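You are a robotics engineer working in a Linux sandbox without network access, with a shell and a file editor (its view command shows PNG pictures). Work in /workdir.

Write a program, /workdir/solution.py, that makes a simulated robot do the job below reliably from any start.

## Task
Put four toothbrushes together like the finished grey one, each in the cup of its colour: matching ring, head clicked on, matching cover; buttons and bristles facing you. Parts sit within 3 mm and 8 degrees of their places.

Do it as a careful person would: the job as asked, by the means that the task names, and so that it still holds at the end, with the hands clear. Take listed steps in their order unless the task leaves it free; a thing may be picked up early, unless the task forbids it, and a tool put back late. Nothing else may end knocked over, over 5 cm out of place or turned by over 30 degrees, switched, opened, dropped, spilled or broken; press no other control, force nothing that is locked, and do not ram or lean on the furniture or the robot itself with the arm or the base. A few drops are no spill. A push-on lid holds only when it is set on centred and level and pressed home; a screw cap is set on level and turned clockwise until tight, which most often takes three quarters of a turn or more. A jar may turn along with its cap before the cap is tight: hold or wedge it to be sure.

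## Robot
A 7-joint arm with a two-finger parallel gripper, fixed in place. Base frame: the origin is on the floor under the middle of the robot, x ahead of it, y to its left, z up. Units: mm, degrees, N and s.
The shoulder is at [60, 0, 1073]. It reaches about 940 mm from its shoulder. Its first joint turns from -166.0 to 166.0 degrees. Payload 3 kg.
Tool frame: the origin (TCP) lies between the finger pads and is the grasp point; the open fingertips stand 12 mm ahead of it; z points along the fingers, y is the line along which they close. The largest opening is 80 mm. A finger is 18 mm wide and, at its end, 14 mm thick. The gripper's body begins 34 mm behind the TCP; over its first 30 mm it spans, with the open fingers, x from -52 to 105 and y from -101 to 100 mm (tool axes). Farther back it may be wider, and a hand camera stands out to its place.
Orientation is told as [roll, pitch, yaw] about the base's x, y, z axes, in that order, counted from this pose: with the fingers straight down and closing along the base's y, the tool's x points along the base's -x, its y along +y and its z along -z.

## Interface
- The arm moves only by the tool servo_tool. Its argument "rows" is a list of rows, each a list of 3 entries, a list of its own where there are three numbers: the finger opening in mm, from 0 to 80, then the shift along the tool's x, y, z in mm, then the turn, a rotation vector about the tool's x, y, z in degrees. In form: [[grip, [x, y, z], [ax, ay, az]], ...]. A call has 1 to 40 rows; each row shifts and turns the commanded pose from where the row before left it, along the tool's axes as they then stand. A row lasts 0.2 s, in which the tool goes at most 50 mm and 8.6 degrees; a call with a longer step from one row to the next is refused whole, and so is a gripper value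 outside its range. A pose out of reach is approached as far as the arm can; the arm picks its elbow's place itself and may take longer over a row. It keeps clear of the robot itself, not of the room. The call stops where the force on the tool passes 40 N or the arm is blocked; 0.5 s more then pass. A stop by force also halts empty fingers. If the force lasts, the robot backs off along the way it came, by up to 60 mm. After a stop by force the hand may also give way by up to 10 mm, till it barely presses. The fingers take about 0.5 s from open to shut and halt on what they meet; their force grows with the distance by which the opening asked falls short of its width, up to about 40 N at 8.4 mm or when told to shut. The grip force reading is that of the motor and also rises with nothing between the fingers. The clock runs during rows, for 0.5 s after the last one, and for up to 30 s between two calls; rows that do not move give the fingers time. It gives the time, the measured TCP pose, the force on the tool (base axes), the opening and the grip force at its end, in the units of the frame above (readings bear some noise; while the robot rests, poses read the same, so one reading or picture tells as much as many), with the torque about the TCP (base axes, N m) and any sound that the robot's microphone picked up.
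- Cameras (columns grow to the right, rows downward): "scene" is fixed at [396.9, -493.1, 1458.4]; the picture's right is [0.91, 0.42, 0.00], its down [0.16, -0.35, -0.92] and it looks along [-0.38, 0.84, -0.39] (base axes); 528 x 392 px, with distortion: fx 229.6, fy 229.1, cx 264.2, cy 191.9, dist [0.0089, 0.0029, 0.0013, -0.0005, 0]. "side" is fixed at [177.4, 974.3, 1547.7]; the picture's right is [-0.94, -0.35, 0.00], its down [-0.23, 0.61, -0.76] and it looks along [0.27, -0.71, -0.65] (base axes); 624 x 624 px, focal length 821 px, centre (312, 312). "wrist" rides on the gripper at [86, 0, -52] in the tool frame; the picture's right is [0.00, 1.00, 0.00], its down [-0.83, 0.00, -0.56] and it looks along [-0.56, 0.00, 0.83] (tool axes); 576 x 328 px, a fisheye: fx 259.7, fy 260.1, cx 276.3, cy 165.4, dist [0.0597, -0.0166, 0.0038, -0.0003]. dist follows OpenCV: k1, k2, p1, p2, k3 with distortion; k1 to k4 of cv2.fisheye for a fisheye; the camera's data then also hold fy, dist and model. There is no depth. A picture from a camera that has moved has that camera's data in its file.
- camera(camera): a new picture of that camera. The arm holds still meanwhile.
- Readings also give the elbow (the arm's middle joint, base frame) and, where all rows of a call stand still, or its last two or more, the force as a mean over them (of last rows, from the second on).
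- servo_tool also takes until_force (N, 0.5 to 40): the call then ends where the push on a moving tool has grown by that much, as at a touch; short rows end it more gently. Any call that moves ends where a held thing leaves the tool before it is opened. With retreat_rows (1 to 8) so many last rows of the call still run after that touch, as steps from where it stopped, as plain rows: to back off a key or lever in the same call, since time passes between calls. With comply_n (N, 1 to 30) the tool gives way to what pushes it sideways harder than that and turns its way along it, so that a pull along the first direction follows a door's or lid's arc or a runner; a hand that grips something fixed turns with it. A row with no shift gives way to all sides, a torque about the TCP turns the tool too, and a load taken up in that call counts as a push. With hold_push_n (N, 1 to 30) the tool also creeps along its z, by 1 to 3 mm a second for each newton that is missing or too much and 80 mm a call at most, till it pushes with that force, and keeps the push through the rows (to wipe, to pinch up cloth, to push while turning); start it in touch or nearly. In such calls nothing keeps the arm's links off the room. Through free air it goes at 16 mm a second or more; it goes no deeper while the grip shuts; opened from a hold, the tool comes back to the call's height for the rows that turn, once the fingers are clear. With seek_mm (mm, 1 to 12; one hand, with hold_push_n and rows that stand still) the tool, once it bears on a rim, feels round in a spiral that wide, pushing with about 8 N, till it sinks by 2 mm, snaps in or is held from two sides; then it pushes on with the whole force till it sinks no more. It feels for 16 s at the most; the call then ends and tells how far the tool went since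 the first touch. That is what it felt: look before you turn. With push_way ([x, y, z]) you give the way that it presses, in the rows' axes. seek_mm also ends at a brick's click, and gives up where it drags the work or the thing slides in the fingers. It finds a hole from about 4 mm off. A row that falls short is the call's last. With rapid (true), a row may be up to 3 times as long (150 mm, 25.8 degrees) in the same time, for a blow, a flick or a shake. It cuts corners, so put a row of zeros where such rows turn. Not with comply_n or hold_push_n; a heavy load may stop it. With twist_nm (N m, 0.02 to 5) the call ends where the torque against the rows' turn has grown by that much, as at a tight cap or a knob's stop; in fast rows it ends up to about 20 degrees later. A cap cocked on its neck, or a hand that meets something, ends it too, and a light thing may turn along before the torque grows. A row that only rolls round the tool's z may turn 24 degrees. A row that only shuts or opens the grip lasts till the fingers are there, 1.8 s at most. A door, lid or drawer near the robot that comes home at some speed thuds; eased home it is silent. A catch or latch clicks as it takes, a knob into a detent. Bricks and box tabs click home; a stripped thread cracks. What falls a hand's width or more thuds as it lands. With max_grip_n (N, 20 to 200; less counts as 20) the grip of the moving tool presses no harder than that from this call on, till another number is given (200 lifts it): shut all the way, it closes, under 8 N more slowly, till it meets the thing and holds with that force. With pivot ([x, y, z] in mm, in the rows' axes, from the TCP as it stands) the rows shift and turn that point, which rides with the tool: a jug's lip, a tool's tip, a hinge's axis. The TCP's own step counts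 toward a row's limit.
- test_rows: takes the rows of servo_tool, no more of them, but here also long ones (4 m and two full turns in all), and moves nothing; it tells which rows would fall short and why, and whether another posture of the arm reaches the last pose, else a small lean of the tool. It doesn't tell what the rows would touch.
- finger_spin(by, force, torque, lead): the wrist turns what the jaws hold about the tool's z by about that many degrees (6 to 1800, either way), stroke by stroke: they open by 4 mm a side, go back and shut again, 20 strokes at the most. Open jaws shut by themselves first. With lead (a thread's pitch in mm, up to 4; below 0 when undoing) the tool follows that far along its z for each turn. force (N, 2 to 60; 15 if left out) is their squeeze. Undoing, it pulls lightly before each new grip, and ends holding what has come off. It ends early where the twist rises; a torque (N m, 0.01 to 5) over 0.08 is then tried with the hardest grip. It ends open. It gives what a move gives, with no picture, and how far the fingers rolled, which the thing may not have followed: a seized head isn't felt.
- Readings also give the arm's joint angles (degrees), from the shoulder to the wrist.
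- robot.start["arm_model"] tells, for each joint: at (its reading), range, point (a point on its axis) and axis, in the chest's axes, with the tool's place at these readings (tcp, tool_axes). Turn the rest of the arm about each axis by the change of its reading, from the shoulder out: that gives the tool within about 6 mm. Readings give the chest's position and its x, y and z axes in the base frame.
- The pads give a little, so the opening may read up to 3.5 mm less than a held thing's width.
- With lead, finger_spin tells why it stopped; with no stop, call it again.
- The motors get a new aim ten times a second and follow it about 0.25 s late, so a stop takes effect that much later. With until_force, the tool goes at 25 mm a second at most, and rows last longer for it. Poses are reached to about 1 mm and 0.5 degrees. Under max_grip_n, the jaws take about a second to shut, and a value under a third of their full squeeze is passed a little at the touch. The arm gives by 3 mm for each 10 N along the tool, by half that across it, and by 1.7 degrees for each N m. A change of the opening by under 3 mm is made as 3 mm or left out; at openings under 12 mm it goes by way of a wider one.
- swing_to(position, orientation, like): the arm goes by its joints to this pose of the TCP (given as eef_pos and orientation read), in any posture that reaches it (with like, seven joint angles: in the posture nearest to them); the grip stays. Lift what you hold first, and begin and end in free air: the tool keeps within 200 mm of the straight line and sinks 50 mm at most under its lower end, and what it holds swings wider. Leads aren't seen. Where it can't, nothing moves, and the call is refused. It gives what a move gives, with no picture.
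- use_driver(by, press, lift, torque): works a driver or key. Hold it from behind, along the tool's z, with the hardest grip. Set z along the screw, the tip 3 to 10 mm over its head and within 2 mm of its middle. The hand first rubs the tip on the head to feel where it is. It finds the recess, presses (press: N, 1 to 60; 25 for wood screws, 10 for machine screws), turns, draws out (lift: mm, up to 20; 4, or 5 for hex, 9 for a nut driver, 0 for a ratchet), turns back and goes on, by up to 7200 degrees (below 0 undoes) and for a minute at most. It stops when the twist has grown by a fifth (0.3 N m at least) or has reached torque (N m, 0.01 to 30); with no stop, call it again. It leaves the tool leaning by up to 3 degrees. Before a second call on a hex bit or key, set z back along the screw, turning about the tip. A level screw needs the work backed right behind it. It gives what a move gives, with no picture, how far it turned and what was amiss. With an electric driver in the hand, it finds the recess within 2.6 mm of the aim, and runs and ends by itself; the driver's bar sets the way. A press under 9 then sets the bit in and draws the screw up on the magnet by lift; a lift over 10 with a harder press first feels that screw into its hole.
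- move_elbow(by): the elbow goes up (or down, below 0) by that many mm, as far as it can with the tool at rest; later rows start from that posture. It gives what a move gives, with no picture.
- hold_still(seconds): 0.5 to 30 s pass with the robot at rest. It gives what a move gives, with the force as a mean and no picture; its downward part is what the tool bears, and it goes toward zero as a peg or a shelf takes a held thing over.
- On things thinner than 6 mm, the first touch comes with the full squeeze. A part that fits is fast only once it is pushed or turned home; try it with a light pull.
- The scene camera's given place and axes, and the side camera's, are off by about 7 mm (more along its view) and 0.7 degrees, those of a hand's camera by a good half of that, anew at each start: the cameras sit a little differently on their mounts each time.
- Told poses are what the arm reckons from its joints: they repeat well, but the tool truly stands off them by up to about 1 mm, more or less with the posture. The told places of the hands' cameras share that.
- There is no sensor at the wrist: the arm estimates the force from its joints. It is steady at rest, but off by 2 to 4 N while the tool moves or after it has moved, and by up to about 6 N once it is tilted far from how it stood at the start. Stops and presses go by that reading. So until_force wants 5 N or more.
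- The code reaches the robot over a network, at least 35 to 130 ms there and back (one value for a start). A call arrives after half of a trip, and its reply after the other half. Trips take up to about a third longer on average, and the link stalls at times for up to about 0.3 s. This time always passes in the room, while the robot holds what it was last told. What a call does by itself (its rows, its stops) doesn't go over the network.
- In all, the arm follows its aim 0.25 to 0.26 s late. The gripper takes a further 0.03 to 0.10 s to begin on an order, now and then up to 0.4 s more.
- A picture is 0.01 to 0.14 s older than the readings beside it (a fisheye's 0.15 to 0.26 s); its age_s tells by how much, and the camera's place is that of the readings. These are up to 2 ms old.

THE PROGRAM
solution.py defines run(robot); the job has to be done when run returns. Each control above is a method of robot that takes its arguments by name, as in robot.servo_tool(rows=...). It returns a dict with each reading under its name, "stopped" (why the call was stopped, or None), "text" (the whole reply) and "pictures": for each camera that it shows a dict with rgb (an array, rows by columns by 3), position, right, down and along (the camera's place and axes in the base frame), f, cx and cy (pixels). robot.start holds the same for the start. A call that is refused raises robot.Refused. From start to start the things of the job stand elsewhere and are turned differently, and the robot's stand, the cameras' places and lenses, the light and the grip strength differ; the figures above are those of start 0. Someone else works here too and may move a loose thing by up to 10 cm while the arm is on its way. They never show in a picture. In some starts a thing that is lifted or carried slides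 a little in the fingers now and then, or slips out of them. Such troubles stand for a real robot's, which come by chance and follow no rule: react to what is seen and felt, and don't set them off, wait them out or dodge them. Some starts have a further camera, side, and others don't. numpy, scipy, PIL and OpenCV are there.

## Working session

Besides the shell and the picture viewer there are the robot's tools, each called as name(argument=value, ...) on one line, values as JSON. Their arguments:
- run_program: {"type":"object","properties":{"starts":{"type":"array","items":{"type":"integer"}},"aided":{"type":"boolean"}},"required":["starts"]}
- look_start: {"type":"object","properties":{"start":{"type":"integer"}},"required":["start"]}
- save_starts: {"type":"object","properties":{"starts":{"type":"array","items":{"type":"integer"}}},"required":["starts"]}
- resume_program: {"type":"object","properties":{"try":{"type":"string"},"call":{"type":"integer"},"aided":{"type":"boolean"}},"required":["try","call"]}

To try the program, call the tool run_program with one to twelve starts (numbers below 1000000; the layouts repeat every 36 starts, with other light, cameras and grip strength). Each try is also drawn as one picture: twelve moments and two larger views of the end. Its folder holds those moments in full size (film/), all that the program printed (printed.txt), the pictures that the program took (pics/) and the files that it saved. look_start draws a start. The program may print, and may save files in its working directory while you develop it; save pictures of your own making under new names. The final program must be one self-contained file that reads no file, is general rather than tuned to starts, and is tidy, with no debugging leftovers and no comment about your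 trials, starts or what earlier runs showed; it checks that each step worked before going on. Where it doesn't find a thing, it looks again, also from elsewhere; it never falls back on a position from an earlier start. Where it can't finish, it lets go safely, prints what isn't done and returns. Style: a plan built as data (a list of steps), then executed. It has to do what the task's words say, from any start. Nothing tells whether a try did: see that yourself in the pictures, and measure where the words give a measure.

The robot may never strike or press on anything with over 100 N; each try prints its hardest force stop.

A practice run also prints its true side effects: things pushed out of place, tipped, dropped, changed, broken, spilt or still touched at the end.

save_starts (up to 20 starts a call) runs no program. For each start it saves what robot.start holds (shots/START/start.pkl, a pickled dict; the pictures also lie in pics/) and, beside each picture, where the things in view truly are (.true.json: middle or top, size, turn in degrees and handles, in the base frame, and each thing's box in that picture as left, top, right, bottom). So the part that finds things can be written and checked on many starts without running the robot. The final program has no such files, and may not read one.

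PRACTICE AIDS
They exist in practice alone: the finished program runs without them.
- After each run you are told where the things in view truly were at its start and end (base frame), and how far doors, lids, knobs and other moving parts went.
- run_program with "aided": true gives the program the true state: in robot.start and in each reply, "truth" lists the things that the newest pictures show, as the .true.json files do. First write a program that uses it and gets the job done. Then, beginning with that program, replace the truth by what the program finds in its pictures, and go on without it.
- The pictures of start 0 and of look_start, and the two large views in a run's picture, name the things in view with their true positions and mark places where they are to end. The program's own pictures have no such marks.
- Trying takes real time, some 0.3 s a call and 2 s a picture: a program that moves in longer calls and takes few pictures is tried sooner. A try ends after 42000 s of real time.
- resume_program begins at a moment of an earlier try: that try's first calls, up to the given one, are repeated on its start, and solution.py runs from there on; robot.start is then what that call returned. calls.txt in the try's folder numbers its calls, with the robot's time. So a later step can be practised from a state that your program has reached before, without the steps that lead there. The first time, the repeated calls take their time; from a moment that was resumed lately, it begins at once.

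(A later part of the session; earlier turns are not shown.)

```bash
cd /workdir && cat src/a_base.py src/b_view.py
```

```text
"""Assemble four toothbrushes in the cups of their colours.

The wrist camera surveys the worktop and part models are fitted to the outlines in its pictures.
A plan (a list of steps) is built from that and then executed. Every step looks at its part again,
picks a grasp that clears the surroundings, and is checked by touch and by sight.
Units are mm, degrees and N; poses are 4 x 4 matrices in the base frame.
"""
import itertools
from collections import namedtuple
from dataclasses import dataclass, replace

import cv2
import numpy as np
from numpy.linalg import inv, norm
from scipy import ndimage, optimize
from scipy.spatial.transform import Rotation

# ---------------------------------------------------------------- geometry

X, Y, Z = np.eye(3)


def unit(v):
    return v / (norm(v, axis=-1, keepdims=True) + 1e-12)


def shift(v):
    pose = np.eye(4)
    pose[:3, 3] = v
    return pose


def turn(rotvec):
    pose = np.eye(4)
    pose[:3, :3] = cv2.Rodrigues(np.radians(rotvec, dtype=float))[0]
    return pose


def turn_about(point, rotvec):
    return shift(point) @ turn(rotvec) @ shift(-point)


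def rotvec_of(pose):
    return Rotation.from_matrix(pose[:3, :3]).as_rotvec(degrees=True)


def tilt_between(a, b):
    """The shortest rotation vector that takes direction a to direction b."""
    axis = np.cross(a, b)
    return unit(axis) * np.degrees(np.arctan2(norm(axis), a @ b))


def moved_to(pose, position):
    return shift(position - pose[:3, 3]) @ pose


def apply(pose, points):
    return points @ pose[:3, :3].T + pose[:3, 3]


def bearing(v):
    return np.degrees(np.arctan2(v[1], v[0]))


def heading(angle):
    return turn(angle * Z)[:3, 0]


def wrap(angle):
    return (angle + 180) % 360 - 180


def lattice(*axes):
    return np.stack(np.meshgrid(*axes, indexing="ij"), -1).astype(float)


def box(xs, ys, zs):
    return lattice(xs, ys, zs).reshape(-1, 3)


def lathe(*profile):
    """Points of a round body, from (radius, height) pairs."""
    angles = np.linspace(0, 2 * np.pi, 36, endpoint=False)
    return np.array([(r * np.cos(a), r * np.sin(a), z) for r, z in profile for a in angles])


# ---------------------------------------------------------------- parts

COLOURS = ("yellow", "pink", "teal", "blue")

# A part's frame has its origin under its foot, z along its axis and its front towards -y.
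#   pieces: its convex bodies, whose outline is trusted above the height `hidden`
#   extras: further bodies that only take up room
#   badge:  points of the mark on its front, and the mark's tint
#   seat:   where its foot belongs on the part below it, and `entry`: how far it slides on
Shape = namedtuple("Shape", "size pieces hidden extras badge seat entry", defaults=(-1, [], None, None, 0))
SHAPES = {
    "cup": Shape((38, 38, 26), [lathe((17.5, 0), (19.2, 26))], hidden=16),
    "handle": Shape((27, 27, 135), [lathe((13.5, 0), (13.5, 105), (12.9, 115), (12, 122), (11, 131), (9.7, 135))],
                    hidden=36, extras=[lathe((4, 135), (4, 166))],
                    badge=(box((-4, -2, 0, 2, 4), (-13.5,), range(57, 86, 4)), "white"),
                    seat=(0, 0, 0), entry=27),
    "ring": Shape((19, 19, 9), [lathe((9.5, 0), (9.5, 9))], seat=(0, 0, 135), entry=31),
    "head": Shape((14, 14, 84), [lathe((7, 0), (7, 24), (4, 36)), lathe((3.5, 36), (3.3, 60))],
                  extras=[box((-6.3, 6.3), (-12, 3), (60, 84))],
                  badge=(box((-.7, .7), (-11.5,), range(64, 82, 2)), "blue"),
                  seat=(0, 0, 9), entry=22),
    "cover": Shape((17.5, 20.8, 28.8), [box((-8.75, 8.75), (-10.4, 10.4), (0, 28.8))],
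                   seat=(0, -4.5, 57.6), entry=27),
}
KINDS = tuple(SHAPES)  # from the bottom up


@dataclass(eq=False)
class Part:
    kind: str
    colour: str
    pose: np.ndarray
    match: float = 0.0  # the share of its outline that the last fit found

    def __str__(self):
        return f"{self.colour} {self.kind}"

    @property
    def shape(self):
        return SHAPES[self.kind]

    @property
    def foot(self):
        return self.pose[:3, 3]

    @property
    def axis(self):
        return self.pose[:3, 2]

    @property
    def centre(self):
        return self.foot + self.axis * self.shape.size[2] / 2

    @property
    def upright(self):
        return self.axis[2] > .995

    @property
    def bodies(self):
        return [apply(self.pose, body) for body in self.shape.pieces + self.shape.extras]

    def turned(self, rotvec):
        """Its pose after a turn about its centre."""
        return turn_about(self.centre, rotvec) @ self.pose

    def seat_on(self, below):
        return below.pose @ shift(self.shape.seat)


# ---------------------------------------------------------------- pictures

def ramp(x, low, high):
    return np.clip((x - low) / (high - low), 0, 1)


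# How much a pixel is of a tint, from a = log(red / green) and b = log(blue / green), both taken
# against the worktop.
TINTS = {
    "yellow": lambda a, b: ramp(-b, .25, .7) * ramp(a, .6, .4),
    "pink": lambda a, b: ramp(a, .15, .35) * ramp(b, -.02, .1),
    "teal": lambda a, b: ramp(-a, .2, .5) * ramp(b, .35, .2),
    "blue": lambda a, b: ramp(b, .2, .45) * ramp(-a, .1, .3),
    "white": lambda a, b: ramp(np.hypot(a + .02, b - .03), .26, .1),
    "wood": lambda a, b: ramp(np.hypot(a - .13, (b + .28) * .6), .14, .06),
}


def chroma(rgb):
    level = np.log(rgb + np.float32(5))
    return level[..., ::2] - level[..., 1:2]


def sample(image, pixels):
    flat = pixels.reshape(len(pixels), -1, 2).astype(np.float32)
    values = cv2.remap(image, flat, None, cv2.INTER_LINEAR, borderMode=cv2.BORDER_REPLICATE)
    return values.reshape(pixels.shape[:-1] + image.shape[2:]).astype(np.float32)


def told_pose(picture):
    pose = shift(picture["position"])
    axes = np.column_stack([picture[name] for name in ("right", "down", "along")])
    pose[:3, :3] = Rotation.from_matrix(axes).as_matrix()
    return pose


class Camera:
    """What is learnt about the wrist camera: its pose on the tool and its colour cast."""

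    def __init__(self, picture, tool):
        self.told_mount = self.mount = inv(tool) @ told_pose(picture)
        self.cast = np.zeros(2)

    def tint(self, rgb, colour):
        return TINTS[colour](*np.moveaxis(chroma(rgb) - self.cast, -1, 0))

    def learn_cast(self, views):
        pixels = np.concatenate([view.rgb[view.clear][::7] for view in views])
        bright = pixels[:, 2] >= np.percentile(pixels[:, 2], 70)
        self.cast = np.median(chroma(pixels[bright]), axis=0)

    def learn_place(self, views):
        """Shift the mount until the edges of the dark finger pads fall where they are seen."""
        view = views[-1]
        grey = np.median([v.rgb.mean(2) for v in views], axis=0).astype(np.float32)
        half = view.opening / 2
        edges = [((8.75, half + 2, 9.45), (8.75, half + 7, 9.45), Z),
                 ((-8.75, half + 2, -5.47), (-8.75, half + 6, -5.47), -Z),
                 ((8.75, half + 9.38, -3), (8.75, half + 9.38, 7), Y),
                 ((-8.75, half + .1, -4), (-8.75, half + .1, -2), -Y)]
        sides = np.array([(1, 1, 1), (1, -1, 1)])
        points = np.concatenate([np.linspace(a, b, 6) * s for a, b, _ in edges for s in sides])
        outward = np.repeat([n * s for _, _, n in edges for s in sides], 6, axis=0)

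        def misfit(offsets, width):
            at = points - np.reshape(offsets, (-1, 1, 3))
            inner, outer = (sample(grey, view.project(apply(view.tool, at + k * width * outward)))
                            for k in (-1, 1))
            return ((inner - outer) / (inner + outer + 40) ** .5).mean(1)

        offsets = box(*[np.arange(-12, 12.1, 1.0)] * 3)
        rough = offsets[misfit(offsets, 1.5).argmin()]
        simplex = rough + np.vstack([np.zeros(3), np.eye(3)]) * .5
        best = optimize.minimize(lambda offset: misfit(offset, .6)[0], rough, method="Nelder-Mead",
                                 options={"initial_simplex": simplex, "xatol": .02})
        self.mount = shift(best.x) @ self.mount


class View:
    """One picture of the wrist camera, with its fisheye geometry."""

    def __init__(self, picture, opening, camera):
        self.rgb = np.ascontiguousarray(picture["rgb"], np.uint8)
        self.tool = told_pose(picture) @ inv(camera.told_mount)
        self.opening, self.camera = opening, camera
        self.focal = np.array([picture["f"], picture["fy"]])
        self.middle = np.array([picture["cx"], picture["cy"]])
        self.lens = np.append(np.asarray(picture["dist"])[3::-1], 1)
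        self.inside, self.clear = self._masks()

    @property
    def pose(self):
        return self.tool @ self.camera.mount

    def project(self, points):
        pose = self.pose
        local = (points - pose[:3, 3]) @ pose[:3, :3]
        radius = np.hypot(local[..., 0], local[..., 1]) + 1e-9
        angle = np.arctan2(radius, local[..., 2])
        scale = angle * np.polyval(self.lens, np.minimum(angle, 1.5) ** 2) / radius
        return local[..., :2] * scale[..., None] * self.focal + self.middle

    def ray(self, pixel):
        flat = (pixel - self.middle) / self.focal
        angle = norm(flat)
        for _ in range(6):
            angle = norm(flat) / np.polyval(self.lens, angle ** 2)
        return self.pose[:3, :3] @ np.append(unit(flat) * np.sin(angle), np.cos(angle))

    def _masks(self):
        """The pixels inside the lens circle, and those of them that the hand does not cover."""
        mask = np.zeros(self.rgb.shape[:2], np.uint8)
        cv2.circle(mask, self.middle.astype(int), int(1.1 * self.focal[0]), 1, -1)
        mask = np.pad(mask[5:-26, 5:-5], ((5, 26), (5, 5)))
        inside = mask > 0
        half = self.opening / 2
        finger = np.vstack([box((-13, 13), (half - 4, half + 16), (13,)),
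                            box((-15, 15), (half - 4, half + 32), (-20, -45))])
        for side in (1, -1):
            pixels = self.project(apply(self.tool, finger * (1, side, 1)))
            cv2.fillConvexPoly(mask, cv2.convexHull(pixels.astype(np.int32)), 0)
        return inside, mask > 0

    def shows(self, pixels, held=False):
        mask = self.inside if held else self.clear
        columns, rows = (np.clip(pixels[..., k], 0, mask.shape[1 - k] - 1).astype(int) for k in (0, 1))
        return mask[rows, columns]

    def outline(self, body):
        """Points along the outline of a convex body, their pixels and their outward normals."""
        rays = body - self.pose[:3, 3]
        ahead = unit(rays.mean(0))
        across = unit(np.cross(ahead, self.pose[:3, 1]))
        flat = rays @ np.column_stack([across, np.cross(ahead, across)]) / (rays @ ahead)[:, None]
        hull = cv2.convexHull((flat * 1000).astype(np.float32), returnPoints=False)[:, 0]
        loop = body[np.append(hull, hull[0])]
        lengths = np.append(0, np.cumsum(norm(np.diff(self.project(loop), axis=0), axis=1)))
        stations = np.linspace(.3, lengths[-1], int(np.clip(lengths[-1] / 2, 12, 120)), endpoint=False)
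        points, onward = (np.column_stack([np.interp(stations + step, lengths, c) for c in loop.T])
                          for step in (0, .05))
        pixels = self.project(points)
        normals = unit(self.project(onward) - pixels)[:, ::-1] * (1, -1)
        return points, pixels, normals * np.sign(((pixels - pixels.mean(0)) * normals).sum())

    def edges(self, pixels, normals, colour, reach):
        """How far along each normal the colour ends, in pixels, and whether it clearly does."""
        steps = np.arange(-reach - 4, reach + 4.1, .5)
        strips = sample(self.rgb, pixels[:, None] + steps[:, None] * normals[:, None])
        kernel = np.sign(np.arange(6, -7, -1)) / 6
        drop = ndimage.correlate1d(self.camera.tint(strips, colour), kernel, axis=1)[:, 8:-8]
        at = (drop - .01 * abs(steps[8:-8])).argmax(1) + 8
        for _ in range(2):
            window = strips[np.arange(len(at))[:, None], at[:, None] + np.arange(-5, 6)]
            window = window - window[:, -2:].mean(1, keepdims=True)
            step = window[:, :2].mean(1, keepdims=True)
            filled = np.clip((window * step).sum(2) / ((step ** 2).sum(2) + 1e-6), -.2, 1.2)
            offsets = steps[at] + (filled[:, 1:-1].sum(1) - 4.5) / 2
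            at = np.clip(np.rint((offsets - steps[0]) * 2).astype(int), 5, len(steps) - 6)
        return offsets, drop.max(1) > .45


# ---------------------------------------------------------------- fitting and finding

# How far a pose may be off: three shifts and three turns.
LOOSE = (20, 20, 20, 30, 30, 30)
LEVEL = (20, 20, 20, .02, .02, 30)


def outline_errors(part, view, reach, held=False):
    """The outline points found in a view, their errors in pixels, the pixels that each one moves
    for a mm of shift, and how many points were looked for."""
    if not view.shows(view.project(part.centre), held=True):
        return np.zeros((0, 3)), np.zeros(0), np.zeros((0, 3)), 0
    outlines = [view.outline(apply(part.pose, piece)) for piece in part.shape.pieces]
    points, pixels, normals = (np.concatenate(column) for column in zip(*outlines))
    wanted = view.shows(pixels, held) & (held | ((points - part.foot) @ part.axis > part.shape.hidden))
    errors, found = view.edges(pixels, normals, part.colour, reach)
    slopes = ((view.project(points + .01 * np.eye(3)[:, None]) - pixels) * normals).sum(2).T * 100
    found &= wanted
    return points[found], errors[found], slopes[found], wanted.sum()


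def motion_slopes(points, slopes, frame):
    """Pixels per mm and per degree of a motion of the points along and about a frame's axes."""
    turns = np.radians(np.cross(points - frame[:3, 3], slopes))
    return np.hstack([slopes @ frame[:3, :3], turns @ frame[:3, :3]])


def motion(step):
    return shift(step[:3]) @ turn(step[3:6])


def rate(part, views, held=False):
    """The share of a part's outline that is where its pose says, in the better half of the views."""
    shares = []
    for view in views:
        _, errors, slopes, wanted = outline_errors(part, view, 2, held)
        if wanted > 8:
            shares.append((abs(errors) < .6 + .4 * norm(slopes, axis=1)).sum() / wanted)
    return np.mean(sorted(shares)[len(shares) // 3:]) if shares else 0.0


def fit(parts, views, freedom, reaches=(6, 4, 3, 2, 2), axes=np.eye(4), held=False, calibrate=False):
    """Move the parts, and with `calibrate` the camera's mount, until the outlines match the views.

    `freedom` is counted along `axes`. A seventh unknown of each part takes up the blur of its edge.
    """
    mount_freedom = (.3, .3, .02, 1, 1, 1) if calibrate else (1e-4,) * 6
    stiffness = np.concatenate([np.tile([*freedom, .1], len(parts)), mount_freedom]) ** -2.0
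    total = np.zeros(len(stiffness))
    for reach in reaches:
        matrix, pull = np.diag(stiffness), -stiffness * total
        frames = [moved_to(axes, part.centre) for part in parts]
        for (k, part), view in itertools.product(enumerate(parts), views):
            points, errors, slopes, wanted = outline_errors(part, view, reach, held)
            if len(errors) <= .15 * wanted:
                continue
            errors = errors - total[7 * k + 6]
            rows = np.column_stack([motion_slopes(points, slopes, frames[k]), np.ones(len(errors)),
                                    -motion_slopes(points, slopes, view.tool)])
            weighted = rows.T / (1 + (errors / (reach ** 2 / 8)) ** 2)
            index = np.r_[7 * k:7 * k + 7, -6:0]
            matrix[np.ix_(index, index)] += weighted @ rows
            pull[index] += weighted @ errors
        step = np.linalg.solve(matrix, pull)
        total += step
        for k, part in enumerate(parts):
            change = frames[k] @ motion(step[7 * k:]) @ inv(frames[k])
            part.pose = change @ part.pose
            if part.kind != "cover":  # a round outline tells nothing of the spin
                part.pose = part.turned(-(rotvec_of(change) @ part.axis) * part.axis)
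        if calibrate:
            views[0].camera.mount = motion(step[-6:]) @ views[0].camera.mount
    for part in parts:
        part.match = rate(part, views, held)


def nearest_views(views, point, count):
    showing = [view for view in views if view.shows(view.project(point))]
    return sorted(showing, key=lambda view: norm(view.pose[:3, 3] - point))[:count]


def votes(views, points, colours):
    """For each colour, the share of the views in which each point has it."""
    tints = np.zeros((len(colours),) + points.shape[:-1], np.float32)
    count = np.zeros(points.shape[:-1], np.float32)
    for view in views:
        pixels = view.project(points)
        shown = view.shows(pixels)
        count += shown
        for k, colour in enumerate(colours):
            tints[k] += shown * sample(view.camera.tint(view.rgb, colour).astype(np.float32), pixels)
    return tints / np.maximum(count, min(3, len(views)))


def peaks(share, points, radii, height):
    """The places where votes between two radii, over some height, stand out; the plainest first."""
    cell, layer = norm(points[1, 0, 0] - points[0, 0, 0]), norm(points[0, 0, 1] - points[0, 0, 0])
    distance = norm(lattice(*[np.arange(-12, 13)] * 2), axis=-1) * cell
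    lump, around = ((low <= distance) & (distance <= high) for low, high in (radii, radii[1] + np.array([4, 13])))
    contrast = cv2.filter2D(share, -1, lump / lump.sum() - around / around.sum())
    contrast = ndimage.uniform_filter1d(contrast, int(height / layer) | 1, mode="constant")
    window = [int(18 / cell) | 1] * 2 + [int((height + 20) / layer) | 1]
    best = (contrast == ndimage.maximum_filter(contrast, window)) & (contrast > .12)
    return points[best][np.argsort(-contrast[best])]


# The attitudes in which each kind of part may rest, from which fits are started.
STANDING = [np.eye(4)]
RESTING = {
    "ring": STANDING + [turn(a * Z) @ turn(90 * X) for a in range(0, 180, 45)]
    + [turn(a * Z) @ turn(40 * X) for a in range(0, 360, 90)],
    "cover": [turn(a * Z) @ turn(side) for side in (0 * X, 90 * X, 90 * Y) for a in range(0, 180, 45)],
}


def recognise(kind, colour, places, attitudes, views):
    """The best fit of such a part at each of the places, the best of all first."""
    results = []
    for place in places:
        near = nearest_views(views, place, 8)
        middle = shift(-Z * SHAPES[kind].size[2] / 2)
        trials = [Part(kind, colour, shift(place) @ attitude @ middle) for attitude in attitudes]
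        for trial in trials:
            fit([trial], near, LEVEL, (7, 5, 3))
        trials = sorted(trials, key=lambda trial: -trial.match)[:4]
        for trial in trials:
            fit([trial], near, LEVEL if attitudes is STANDING else LOOSE, (4, 3, 3, 2, 2))
        results.append(max(trials, key=lambda trial: trial.match))
    return sorted(results, key=lambda trial: -trial.match)


def settle(part, views):
    """Fit a resting part; one that is nearly on a face is taken to be on it."""
    if part.kind in RESTING:
        fit([part], views, LOOSE, (8, 6, 4, 3, 2, 2))
        faces = np.hstack([part.pose[:3, :3], -part.pose[:3, :3]]).T
        if part.kind == "ring":
            faces = np.array([part.axis, -part.axis, unit(Z - part.axis * part.axis[2])])
        lean = tilt_between(faces[faces[:, 2].argmax()], Z)
        if norm(lean) < (20 if part.kind == "ring" else 8):
            part.pose = part.turned(lean)
        if part.axis[2] < 0 if part.kind == "ring" else end_brightness(part, 1, views) < end_brightness(part, 0, views):
            part.pose = part.turned(180 * part.pose[:3, 0])
    fit([part], views, LEVEL)


def end_brightness(cover, end, views):
    """How bright a cover's foot (0) or top (1) is against the rest of it; the open end is dark."""
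    patch = apply(cover.pose, box((-3, 0, 3), (-4, 0, 4), (end * 28.8,)))
    whole = apply(cover.pose, box((-7, 0, 7), (-9, 0, 9), (4, 11, 18, 25)))
    ratios = [np.mean(sample(view.rgb, view.project(patch))) / np.mean(sample(view.rgb, view.project(whole)))
              for view in nearest_views(views, cover.centre, 10)
              if unit(view.pose[:3, 3] - cover.centre) @ cover.axis * (2 * end - 1) > .4]
    return np.median(ratios) if ratios else .6


def face(part, views):
    """Spin a handle or a head to where its badge is seen; tells how plainly it is seen."""
    points, tint = part.shape.badge
    spins = np.arange(-180, 180, 2)
    poses = np.array([part.pose @ turn(spin * Z) for spin in spins])
    points = np.array([apply(pose, points) for pose in poses])
    seen, weight = np.zeros(len(spins)), np.full(len(spins), .05)
    for view in views:
        towards = view.pose[:3, 3] - points.mean((0, 1))
        square = -poses[:, :3, 1] @ unit(towards - part.axis * (towards @ part.axis))
        pixels = view.project(points)
        facing = ramp(square, .5, .7) * view.shows(pixels).all(1) * norm(np.cross(unit(towards), part.axis)) ** 2
        seen += facing * view.camera.tint(sample(view.rgb, pixels), tint).mean(1)
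        weight += facing
    share = seen / weight
    near = wrap(spins - spins[share.argmax()])
    spin = spins[share.argmax()] + np.average(near, weights=np.maximum(share - .5 * share.max(), 1e-9) * (abs(near) < 40))
    part.pose = part.pose @ turn(spin * Z)
    return share.max()
```

```bash
cd /workdir && cat src/c_arm.py src/d_room.py
```

```text
# ---------------------------------------------------------------- the arm

DOWN = turn(180 * Y)  # the tool with its fingers down, at no yaw
SHOULDER = np.array([60.0, 0.0, 1073.0])
MIDDLE_YAW = 45  # the yaw, counted from the arm's bearing, with the last joint at mid-range


class Setback(Exception):
    """Something did not go as it should."""


def tool_pose(position, yaw, tilt=(0, 0, 0)):
    return shift(position) @ turn(tilt) @ turn(yaw * Z) @ DOWN


def tool_terms(pose):
    """The position, yaw and tilt of a pose, with the yaw wound as the last joint can take it."""
    tilt = tilt_between(-Z, pose[:3, 2])
    middle = bearing(pose[:3, 3] - SHOULDER) + MIDDLE_YAW
    return pose[:3, 3], middle + wrap(bearing(-(turn(-tilt) @ pose)[:3, 0]) - middle), tilt


def between(start, goal, step, swing):
    """Poses on the straight way to a goal, at most `step` mm and about `swing` degrees apart."""
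    first, last = tool_terms(start), tool_terms(goal)
    length, yaw, tilt = (norm(b - a) for a, b in zip(first, last))
    count = int(max(length / step, np.hypot(yaw + tilt / 3, tilt) / swing)) + 1
    return [tool_pose(*(a + (b - a) * k / count for a, b in zip(first, last))) for k in range(1, count + 1)]


def wrist_and_elbow(pose):
    """Roughly where the wrist and the elbow are for a tool pose, with the elbow up."""
    along = pose[:3, 2]
    back = pose[:3, 3] - 207 * along
    elbow = SHOULDER + 300 * Z
    for _ in range(2):
        wrist = back + 88 * unit(np.cross(along, np.cross(elbow - back, along)))
        span, way = norm(wrist - SHOULDER), unit(wrist - SHOULDER)
        out = np.clip((span ** 2 + 327 ** 2 - 393 ** 2) / (2 * span), -327, 327)
        elbow = SHOULDER + out * way + np.sqrt(327 ** 2 - out ** 2) * unit(Z - way * way[2])
    return wrist, elbow


def comfortable(pose):
    """Whether the arm holds this pose well inside its reach and its joints' ranges."""
    wrist, elbow = wrist_and_elbow(pose)
    forearm = unit(wrist - elbow) @ pose[:3, :3]
    roll = wrap(bearing(-forearm) - MIDDLE_YAW)
    return 260 < norm(wrist - SHOULDER) < 680 and abs(roll) < 140 and forearm[2] < .94


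def within_reach(pose):
    """The pose, drawn in towards the robot and turned back as far as the arm needs."""
    position, yaw, tilt = tool_terms(pose)
    middle = bearing(position - SHOULDER) + MIDDLE_YAW
    pose = tool_pose(position, np.clip(yaw, middle - 138, middle + 138), tilt)
    while norm(wrist_and_elbow(pose)[0] - SHOULDER) > 675:
        pose = shift(5 * unit((SHOULDER - position) * (1, 1, 0))) @ pose
    return pose


class Arm:
    def __init__(self, robot):
        self.robot = robot
        self.reading = robot.start
        self.grip = self.opening

    @property
    def pose(self):
        pose = shift(self.reading["eef_pos"])
        pose[:3, :3] = Rotation.from_euler("xyz", self.reading["orientation"], degrees=True).as_matrix()
        return pose @ DOWN

    @property
    def opening(self):
        return float(np.clip(self.reading["gripper_width"], 0, 80))

    def _rows(self, goals, step, swing):
        poses = [self.pose]
        for goal in goals:
            poses += between(poses[-1], goal, step, swing) + [goal]
        changes = [inv(a) @ b for a, b in zip(poses, poses[1:])]
        return [[self.grip, change[:3, 3].tolist(), rotvec_of(change).tolist()] for change in changes]

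    def _still(self, count):
        return [[self.grip, [0, 0, 0], [0, 0, 0]]] * count

    def _send(self, rows, **options):
        """Run rows; tells whether they were stopped."""
        for first in range(0, len(rows), 40):
            self.reading = self.robot.servo_tool(rows=rows[first:first + 40], **options)
            if self.reading["stopped"] or "out of reach" in self.reading["text"]:
                return True
        return False

    def can_reach(self, *goals):
        return "would fall short" not in self.robot.test_rows(rows=self._rows(goals, 300, 60))

    def move(self, *goals, step=40):
        """Go through free air and come to rest."""
        if self._send(self._rows(goals, step, 8) + self._still(2)):
            raise Setback(f"the arm fell short ({self.reading['stopped'] or 'out of reach'})")

    def lower(self, goal, force):
        """Line up over a goal and go slowly down to it, or until a touch of that force.
        Tells how far above the goal the tool ends."""
        lined_up = shift(max(self.height_over(goal) - 2, 0) * Z) @ goal
        self._send(self._rows([lined_up, goal], 4, 2), until_force=force)
        return self.height_over(goal)

    def height_over(self, pose):
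        return self.pose[2, 3] - pose[2, 3]

    def rise(self, height):
        self.move(shift(height * Z) @ self.pose, step=12)

        self.grip = float(opening)
        self._send(self._still(4))


# ---------------------------------------------------------------- room for the hand

def shell(spacing, *ranges):
    """Points over the faces of a box."""
    points = box(*(np.linspace(low, high, int((high - low) / spacing) + 2) for low, high in ranges))
    return points[((points == points[0]) | (points == points[-1])).any(1)]


HAND = np.vstack([shell(7, (-19, 19), (-101, 101), (-100, -33)),  # the gripper's body
                  shell(7, (-52, -19), (-17, 17), (-100, -43)),  # its plug
                  shell(7, (19, 72), (-16, 16), (-100, -69)),  # the camera's stalk
                  shell(7, (72, 102), (-15, 15), (-100, -46)),  # the camera
                  lathe((30, -98), (40, -98), *((50, z) for z in range(-98, -260, -12)))])
FOREARM = shell(12, (-250, 50), (-58, 132), (-55, -20))
GAP = 6  # between an open finger and the part


def fingers(width):
    """The room that the fingers take between holding that width and standing open around it."""
    inner, outer = width / 2, width / 2 + GAP
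    finger = np.vstack([shell(4, (-9, 9), (inner, outer + 14), (-10, 13)),
                        shell(6, (-11, 11), (inner, outer + 19), (-33, -10))])
    return np.vstack([finger, finger * (1, -1, 1)])


def hand_and_forearm(tool):
    wrist, elbow = wrist_and_elbow(tool)
    ahead = unit(wrist - elbow)
    left = unit(np.cross(ahead, tool[:3, 2]))
    return np.vstack([apply(tool, HAND), wrist + FOREARM @ np.array([ahead, left, np.cross(ahead, left)])])


class Terrain:
    """The heights of all that stands on the worktop, mm by mm, widened by a few margins."""

    MARGINS = np.array([1, 2, 3, 5, 8, 12, 18])

    def __init__(self, corner, heights, bodies):
        self.corner = corner
        heights = heights.copy()
        for body in bodies:
            outline = cv2.convexHull(np.rint(body - corner)[:, 1::-1].astype(np.int32))
            np.maximum(heights, cv2.fillConvexPoly(np.zeros_like(heights), outline, body[:, 2].max()), out=heights)
        layers = [heights]
        for radius in np.diff(self.MARGINS, prepend=0):
            disc = cv2.getStructuringElement(cv2.MORPH_ELLIPSE, (2 * radius + 1,) * 2)
            layers.append(cv2.dilate(layers[-1], disc))
        self.layers = np.stack(layers[1:], -1)

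    def gaps(self, points):
        """How far the lowest of the points is over the terrain, at each margin."""
        cells = np.clip(np.rint(points - self.corner)[:, :2], 0, len(self.layers) - 1).astype(int)
        return (points[:, 2:] - self.layers[cells[:, 0], cells[:, 1]]).min(0)

    def clearance(self, tool, finger_points):
        """The margin that the hand keeps at a pose, and so on the way straight down to it.
        The fingertips may come down to what is under them."""
        kept = (self.gaps(apply(tool, finger_points)) > -2.5) & (self.gaps(hand_and_forearm(tool)) > self.MARGINS)
        return self.MARGINS[kept].max(initial=0)

    def safe_height(self, tool, load):
        """The lowest height at which the tool, with the points `load`, keeps the widest margin."""
        points = np.vstack([apply(tool, load), hand_and_forearm(tool)])
        return tool[2, 3] - self.gaps(points)[-1] + self.MARGINS[-1]

    def route(self, start, goal, load):
        """The corners of the shortest arch over everything between two poses."""
        way = [start] + between(start, goal, 10, 4)
        heights = np.array([max(self.safe_height(pose, load), pose[2, 3]) for pose in way])
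        corners = [0]
        while corners[-1] < len(way) - 1:
            rises = heights[corners[-1] + 1:] - heights[corners[-1]]
            corners.append(corners[-1] + 1 + np.argmax((rises - 1) / np.arange(1, len(rises) + 1)))
        return [shift((heights[k] - way[k][2, 3]) * Z) @ way[k] for k in corners] + [goal]


# ---------------------------------------------------------------- choosing grasps

# Where a part can be pinched: the TCP's pose in the part's frame before the hand leans about its
# closing axis, the width there, and a cost.
Pinch = namedtuple("Pinch", "pose width cost")
PINCHES = {
    "handle": [Pinch(tool_pose(132 * Z, spin), 23, 0) for spin in range(0, 360, 15)],
    "ring": [Pinch(tool_pose(4.5 * Z, spin), 19, 0) for spin in range(0, 360, 10)],
    "head": [Pinch(tool_pose(75 * Z, spin), 12.5, 0) for spin in (90, 270)],
    "cover": [Pinch(tool_pose(22 * Z, spin), 20.8 if spin % 180 == 0 else 17.5, 0) for spin in range(0, 360, 90)]
    + [Pinch(shift(14.4 * Z) @ turn(side * X), 28.8, 6) for side in (90, -90)],
}
Move = namedtuple("Move", "cost hold width goal")  # `hold` is the tool's pose in the part's frame


def awkwardness(tool, finger_points, terrain):
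    """The cost of bringing the tool to a pose: it grows with tilt, wrist roll and lack of room."""
    if tool[2, 2] > -.35 or not comfortable(tool):
        return np.inf
    position, yaw, tilt = tool_terms(tool)
    roll = yaw - bearing(position - SHOULDER) - MIDDLE_YAW / 2
    room = terrain.clearance(tool, finger_points)
    return 40 / room + (norm(tilt) / 15) ** 2 + (roll / 100) ** 2 if room else np.inf


def picks(part, terrain):
    """The ways to take hold of a part where it is, the best first."""
    lowest = min(body[:, 2].min() for body in part.bodies)
    found = []
    for pinch in PINCHES[part.kind]:
        finger_points = fingers(pinch.width)
        for lean, raised in itertools.product(range(-180, 180, 10), (0, 3)):
            tool = part.pose @ pinch.pose @ turn(lean * Y)
            tool = shift(Z * (raised + max(0, lowest + .5 - apply(tool, finger_points)[:, 2].min()))) @ tool
            cost = pinch.cost + raised + awkwardness(tool, finger_points, terrain)
            if cost < np.inf:
                found.append(Move(cost, inv(part.pose) @ tool, pinch.width, None))
    return sorted(found, key=lambda move: move.cost)


def moves(part, goals, terrain):
    """Grasps that serve both where the part is and at one of the goal poses, the best first."""
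    found, best = [], np.inf
    for pick in picks(part, terrain):
        if pick.cost > best:
            break
        finger_points = fingers(pick.width)
        costs = [pick.cost + awkwardness(goal @ pick.hold, finger_points, terrain) for goal in goals]
        if min(costs) < np.inf:
            found.append(pick._replace(cost=min(costs), goal=goals[np.argmin(costs)]))
            best = min(best, *costs)
    return sorted(found, key=lambda move: move.cost)


def least_cost(options):
    return options[0].cost if options else np.inf


def seats(part, below):
    """All the poses in which a part sits right on the one below it."""
    spins = {"ring": range(0, 360, 15), "cover": (0, 180)}.get(part.kind, (0,))
    poses = [part.seat_on(below) @ turn(spin * Z) for spin in spins]
    if part.kind == "ring" and not part.upright:
        poses += [replace(part, pose=pose).turned(180 * X) for pose in poses]
    return poses
```

```bash
cd /workdir && cat src/e_scene.py
```

```text
# ---------------------------------------------------------------- the scene

FOUND = .45  # the share of its outline by which a part counts as seen
BOARD_THICKNESS = 8
CUP_PITCH = 50
BRUSH_HEIGHT = 232


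def row_frame(parts):
    """A frame in the middle of a row of parts, with y square to it and away from the robot."""
    feet = np.array([part.foot for part in parts])
    middle = np.append(feet[:, :2].mean(0), np.median(feet[:, 2]))
    across = np.cross(Z, np.linalg.svd(feet - middle)[2][0])
    return shift(middle) @ turn((bearing(across * np.sign(across @ (middle - SHOULDER))) - 90) * Z)


def find_handles(views, spot):
    """One standing handle of each colour, all at one level."""
    points = spot + lattice(*[np.arange(-450, 451, 6)] * 2, np.arange(-200, 201, 8))
    handles = [part for colour, share in zip(COLOURS, votes(views, points, COLOURS) ** 2)
               for part in recognise("handle", colour, peaks(share, points, (0, 12), 135)[:6], STANDING, views)[:1]
               if part.match > .35]
    return handles if len(handles) == 4 and np.ptp([handle.foot[2] for handle in handles]) < 25 else None


def find_cups(views, spot):
    """One cup of each colour, known by its rim and by standing in a row with the others."""
    points = spot + lattice(*[np.arange(-400, 401, 3)] * 2, np.arange(18, 55, 4))
    rims = [peaks(share, points, (13, 19), 4)[:6] for share in votes(views, points, COLOURS) ** 2]
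    for row in itertools.product(*rims):
        cups = [Part("cup", colour, shift(rim - 24 * Z)) for colour, rim in zip(COLOURS, row)]
        along, across, _ = apply(inv(row_frame(cups)), np.array(row)).T
        pitches = np.diff(np.sort(along)) / CUP_PITCH
        if np.ptp(across) < 8 and pitches.sum() < 4.2 and abs(pitches - np.rint(pitches).clip(1)).max() < .15:
            return cups
    return None


def agreement(views, points):
    """How well the fine detail of the views agrees at each point of a lattice: high on a surface."""
    total, energy, count = np.zeros((3,) + points.shape[:-1], np.float32)
    for view in views:
        level = np.log(view.rgb.mean(2, dtype=np.float32) + 10)
        detail = np.tanh((cv2.GaussianBlur(level, (0, 0), 1.2) - cv2.GaussianBlur(level, (0, 0), 3)) / .04)
        pixels = view.project(points)
        shown = view.shows(pixels)
        seen = shown * sample(detail, pixels)
        total += seen
        energy += seen ** 2
        count += shown
    shared, whole = (ndimage.uniform_filter(a, (7, 7, 1))
                     for a in (total ** 2 - energy, (energy + .05 * count) * (count - 1)))
    return shared / (whole + 4)


class Scene:
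    """What the pictures have shown: the parts, and all that the hand has to keep clear of."""

    SPAN = 500  # the height map reaches this far from the middle of the work

    def __init__(self, arm):
        self.arm = arm
        self.camera = Camera(arm.robot.start["pictures"]["wrist"], arm.pose)
        self.stacks = {}  # for each colour: the cup, then what is fitted on it
        self.loose = []
        self.frame = None  # in the middle of the work, on the board's top, y away from the robot
        self.half_width = self.corner = self.heights = self.board = None
        self.fixtures = []

    # -- looking

    def look(self):
        picture = self.arm.robot.camera(camera="wrist")["pictures"]["wrist"]
        return View(picture, self.arm.opening, self.camera)

    def look_from(self, position, yaw):
        """A picture from high up, from as near to the position as the arm easily gets."""
        self.arm.move(within_reach(tool_pose(position, yaw)))
        return self.look()

    def survey(self):
        """Pictures of the whole work area from the front, from above and from behind."""
        rows = ((-230, 0, (-1, -.33, .33, 1)), (-80, 35, (1, .33, -.33, -1)),
                (40, 85, (-1.2, -.4, .4, 1)), (130, 160, (.5, -.4)))
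        views = []
        for depth, angle, stations in rows:
            for station in stations:
                yaw = bearing(self.frame[:3, 1]) + (angle if angle > 90 else angle * np.sign(station))
                lens = apply(self.frame, np.array([station * self.half_width, depth, 290]))
                views.append(self.look_from(lens + 87 * heading(yaw), yaw))
        return views

    def find_work(self):
        """Look around for four colours side by side, then make out the handles and cups there."""
        position, yaw, _ = tool_terms(self.arm.pose)
        lookout = np.append(position[:2], max(position[2], SHOULDER[2] + 120))
        self.arm.move(tool_pose(lookout, yaw))
        views = []
        for turns in ((-45, 45), (0, -90), (90, 150)):
            glances = [self.look_from(lookout, bearing(lookout - SHOULDER) + angle) for angle in turns]
            self.camera.learn_cast(glances)
            mixed = np.min([[cv2.GaussianBlur(self.camera.tint(view.rgb, colour) * view.clear, (0, 0), 14)
                             for view in glances] for colour in COLOURS], axis=0)
            k, row, column = np.unravel_index(mixed.argmax(), mixed.shape)
            ray = glances[k].ray(np.array([column, row]))
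            spot = glances[k].pose[:3, 3] + ray * 330 / max(-ray[2], .4)
            over, outward = np.append(spot[:2], lookout[2]), bearing(spot - SHOULDER)
            views += glances + [self.look_from(over - 150 * heading(outward + angle), outward + angle / 2)
                                for angle in (55, 0, -55)]
            self.camera.learn_cast(views[-3:])
            self.camera.learn_place(views)
            handles = find_handles(views, spot)
            cups = handles and find_cups(views, np.append(spot[:2], handles[0].foot[2]))
            if cups:
                return handles, cups
        raise Setback("no handles and cups are to be seen")

    # -- the first survey

    def explore(self):
        handles, cups = self.find_work()
        self.set_frame(handles, cups)
        views = self.survey()
        self.camera.learn_cast(views)
        self.camera.learn_place(views)
        fit(handles, views, LEVEL, (9, 7, 5, 3, 2, 2), calibrate=True)
        fit(cups, views, LEVEL, (9, 7, 5, 3, 2))
        self.set_frame(handles, cups)
        self.stacks = {cup.colour: [cup] for cup in cups}
        self.loose = list(handles)
        self.find_board(views)
        self.find_missing(views)
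        fit([part for part in self.loose if part.kind != "head"], views, LEVEL, (3, 2, 2), calibrate=True)
        fit(cups + self.loose, views, LEVEL, (3, 2, 2))
        self.set_frame(handles, cups)
        for part in self.loose:
            if part.shape.badge:
                self.square_up(part, views)
                self.fixtures.append(apply(part.pose, lathe((18 if part.kind == "handle" else 3, 15))))
        self.find_rack(cups, views)
        self.find_clutter(views)

    def set_frame(self, handles, cups):
        row = row_frame(handles)
        feet = apply(inv(row), np.array([part.foot for part in handles + cups]))
        self.frame = row @ shift((feet.min(0) + feet.max(0)) * (.5, .5, 0))
        self.half_width = np.ptp(feet[:, 0]) / 2

    def area(self, cell, heights, rim=150):
        width = self.half_width + rim
        return apply(self.frame, lattice(np.arange(-width, width, cell), np.arange(-250, 250, cell), heights))

    def square_up(self, part, views):
        """Find which way a standing part faces; nearly square to the row counts as square."""
        face(part, views)
        if part.upright and norm(rotvec_of(inv(self.frame) @ part.pose)) < (6 if part.kind == "handle" else 25):
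            part.pose = moved_to(self.frame, part.foot)

    def find_board(self, views):
        points = self.area(2, (0,))[:, :, 0]
        labels, _ = ndimage.label(ndimage.binary_opening(votes(views, points, ["wood"])[0] > .4, iterations=3))
        wood = points[labels == np.bincount(labels[labels > 0]).argmax()]
        corners = cv2.boxPoints(cv2.minAreaRect(wood[:, :2].astype(np.float32)))
        self.board = np.column_stack([corners, np.full(4, self.frame[2, 3])])
        self.fixtures.append(self.board)

    def on_board(self, point):
        """How far a point is inside the board's edge."""
        return cv2.pointPolygonTest(self.board[:, :2].astype(np.float32), point[:2].tolist(), True)

    def find_rack(self, cups, views):
        """Line the cups up, and add the rack and the finished brush, which fills its darkest free place."""
        rack = row_frame(cups)
        along = np.array([apply(inv(rack), cup.foot)[0] for cup in cups])
        places = np.rint((along - along[0]) / CUP_PITCH) * CUP_PITCH
        places -= places.mean()
        for cup, place in zip(cups, places):
            cup.pose = rack @ shift(place * X)

        def brightness(place):
            axis = apply(rack, box((place,), (0,), range(20, 135, 5)))
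            return np.median([sample(view.rgb, view.project(axis)) for view in nearest_views(views, axis[10], 8)])

        spare = [place + side * CUP_PITCH for place in places for side in (-1, 1)]
        model = min((place for place in spare if abs(places - place).min() > 1), key=brightness)
        ends = min(model, *places) - 30, max(model, *places) + 30
        self.fixtures += [apply(rack, box(ends, (-40, 40), (0,))),
                          apply(rack, lathe((19.5, 28)) + model * X),
                          apply(rack, lathe((15, BRUSH_HEIGHT)) + (model, -3, 0))]
        nearest_first = sorted(zip(abs(places - model), COLOURS))
        self.stacks = {colour: self.stacks[colour] for _, colour in nearest_first}

    def find_clutter(self, views):
        """Whatever else stands up from the worktop goes into the height map."""
        self.corner = self.frame[:3, 3] - self.SPAN
        self.heights = np.full((2 * self.SPAN,) * 2, self.frame[2, 3] - BOARD_THICKNESS, np.float32)
        known = self.terrain()
        points = self.area(2.5, np.arange(-14, 240, 6), rim=170)
        share = agreement(views, points)
        surface = (share > .4) & (share == ndimage.maximum_filter(share, (3, 3, 9)))
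        for point in points[surface & (points[..., 2] > self.frame[2, 3] + 12)]:
            if known.gaps(point[None])[-1] > 12:
                x, y = np.clip(point - self.corner, 8, 2 * self.SPAN - 8).astype(int)[:2]
                patch = self.heights[x - 8:x + 8, y - 8:y + 8]
                np.maximum(patch, point[2] + 6, out=patch)

    # -- keeping track of the parts

    @property
    def parts(self):
        return self.loose + [part for stack in self.stacks.values() for part in stack]

    def terrain(self, parts=None, without=()):
        parts = self.parts if parts is None else parts
        bodies = [body for part in parts if part not in without for body in part.bodies]
        return Terrain(self.corner, self.heights, self.fixtures + bodies)

    def is_taken(self, place):
        """Whether a known part is at a place."""
        return any(norm(place - part.foot - part.axis * np.clip((place - part.foot) @ part.axis, 0, part.shape.size[2]))
                   < part.shape.size[0] / 2 + 2 for part in self.parts)

    def find_missing(self, views):
        """Search the views for each part whose place is not known."""
        points = self.area(3, np.arange(-12, 45, 3))
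        shares = dict(zip(COLOURS + ("white",), votes(views, points, COLOURS + ("white",))))
        wanted = [(kind, colour) for kind in ("cover", "ring") for colour in COLOURS] + [("head", "white")] * 4
        for part in self.parts:
            if (part.kind, part.colour) in wanted:
                wanted.remove((part.kind, part.colour))
        for kind, colour in wanted:
            if kind == "head":
                places = [np.append(place[:2], self.frame[2, 3] + 42)
                          for place in peaks(shares[colour], points, (0, 6), 24) if self.on_board(place) > 12]
            else:
                places = peaks(shares[colour], points, (0, 9), min(SHAPES[kind].size))
            places = [place for place in places if not self.is_taken(place)][:4]
            found = [part for part in recognise(kind, colour, places, RESTING.get(kind, STANDING), views)
                     if part.match > FOUND * (.6 if kind == "head" else 1) and not self.is_taken(part.centre)]
            for part in found[:1]:
                settle(part, nearest_views(views, part.centre, 10))
                self.loose.append(part)

    def stack_of(self, part):
        return next((stack for stack in self.stacks.values() if part in stack), [part])

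    @staticmethod
    def track(stack, view):
        """Follow a brush's handle in a close view; gives the shift."""
        seen = replace(stack[1])
        fit([seen], [view], (.3, .3, .01, .01, .01, .01))
        offset = seen.foot - stack[1].foot
        print("   track", round(seen.match, 2), offset.round(1))
        if seen.match < FOUND / 2 or norm(offset) > 3:
            return 0 * offset
        for part in stack[1:]:
            part.pose = shift(offset) @ part.pose
        return offset

    def resting_poses(self, part):
        """Poses for a part on the emptiest spots of the board: upright, or else lying."""
        others = np.vstack([body for other in self.parts for body in other.bodies])
        spots = [spot for spot in self.area(12, (0,)).reshape(-1, 3) if self.on_board(spot) > 20]
        spots.sort(key=lambda spot: -(norm((others - spot)[:, :2], axis=1) - (others[:, 2] - spot[2]) / 4).min())
        attitudes = STANDING if part.axis[2] > .5 else STANDING + [turn(90 * side) for side in (X, -X, Y, -Y)]
        poses = []
        for spot, attitude, spin in itertools.product(spots[:5:4], attitudes, range(0, 360, 30)):
            placed = replace(part, pose=turn(spin * Z) @ attitude)
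            under = np.append(placed.centre[:2], min(body[:, 2].min() for body in placed.bodies))
            poses.append(shift(spot - under) @ placed.pose)
        return poses
```

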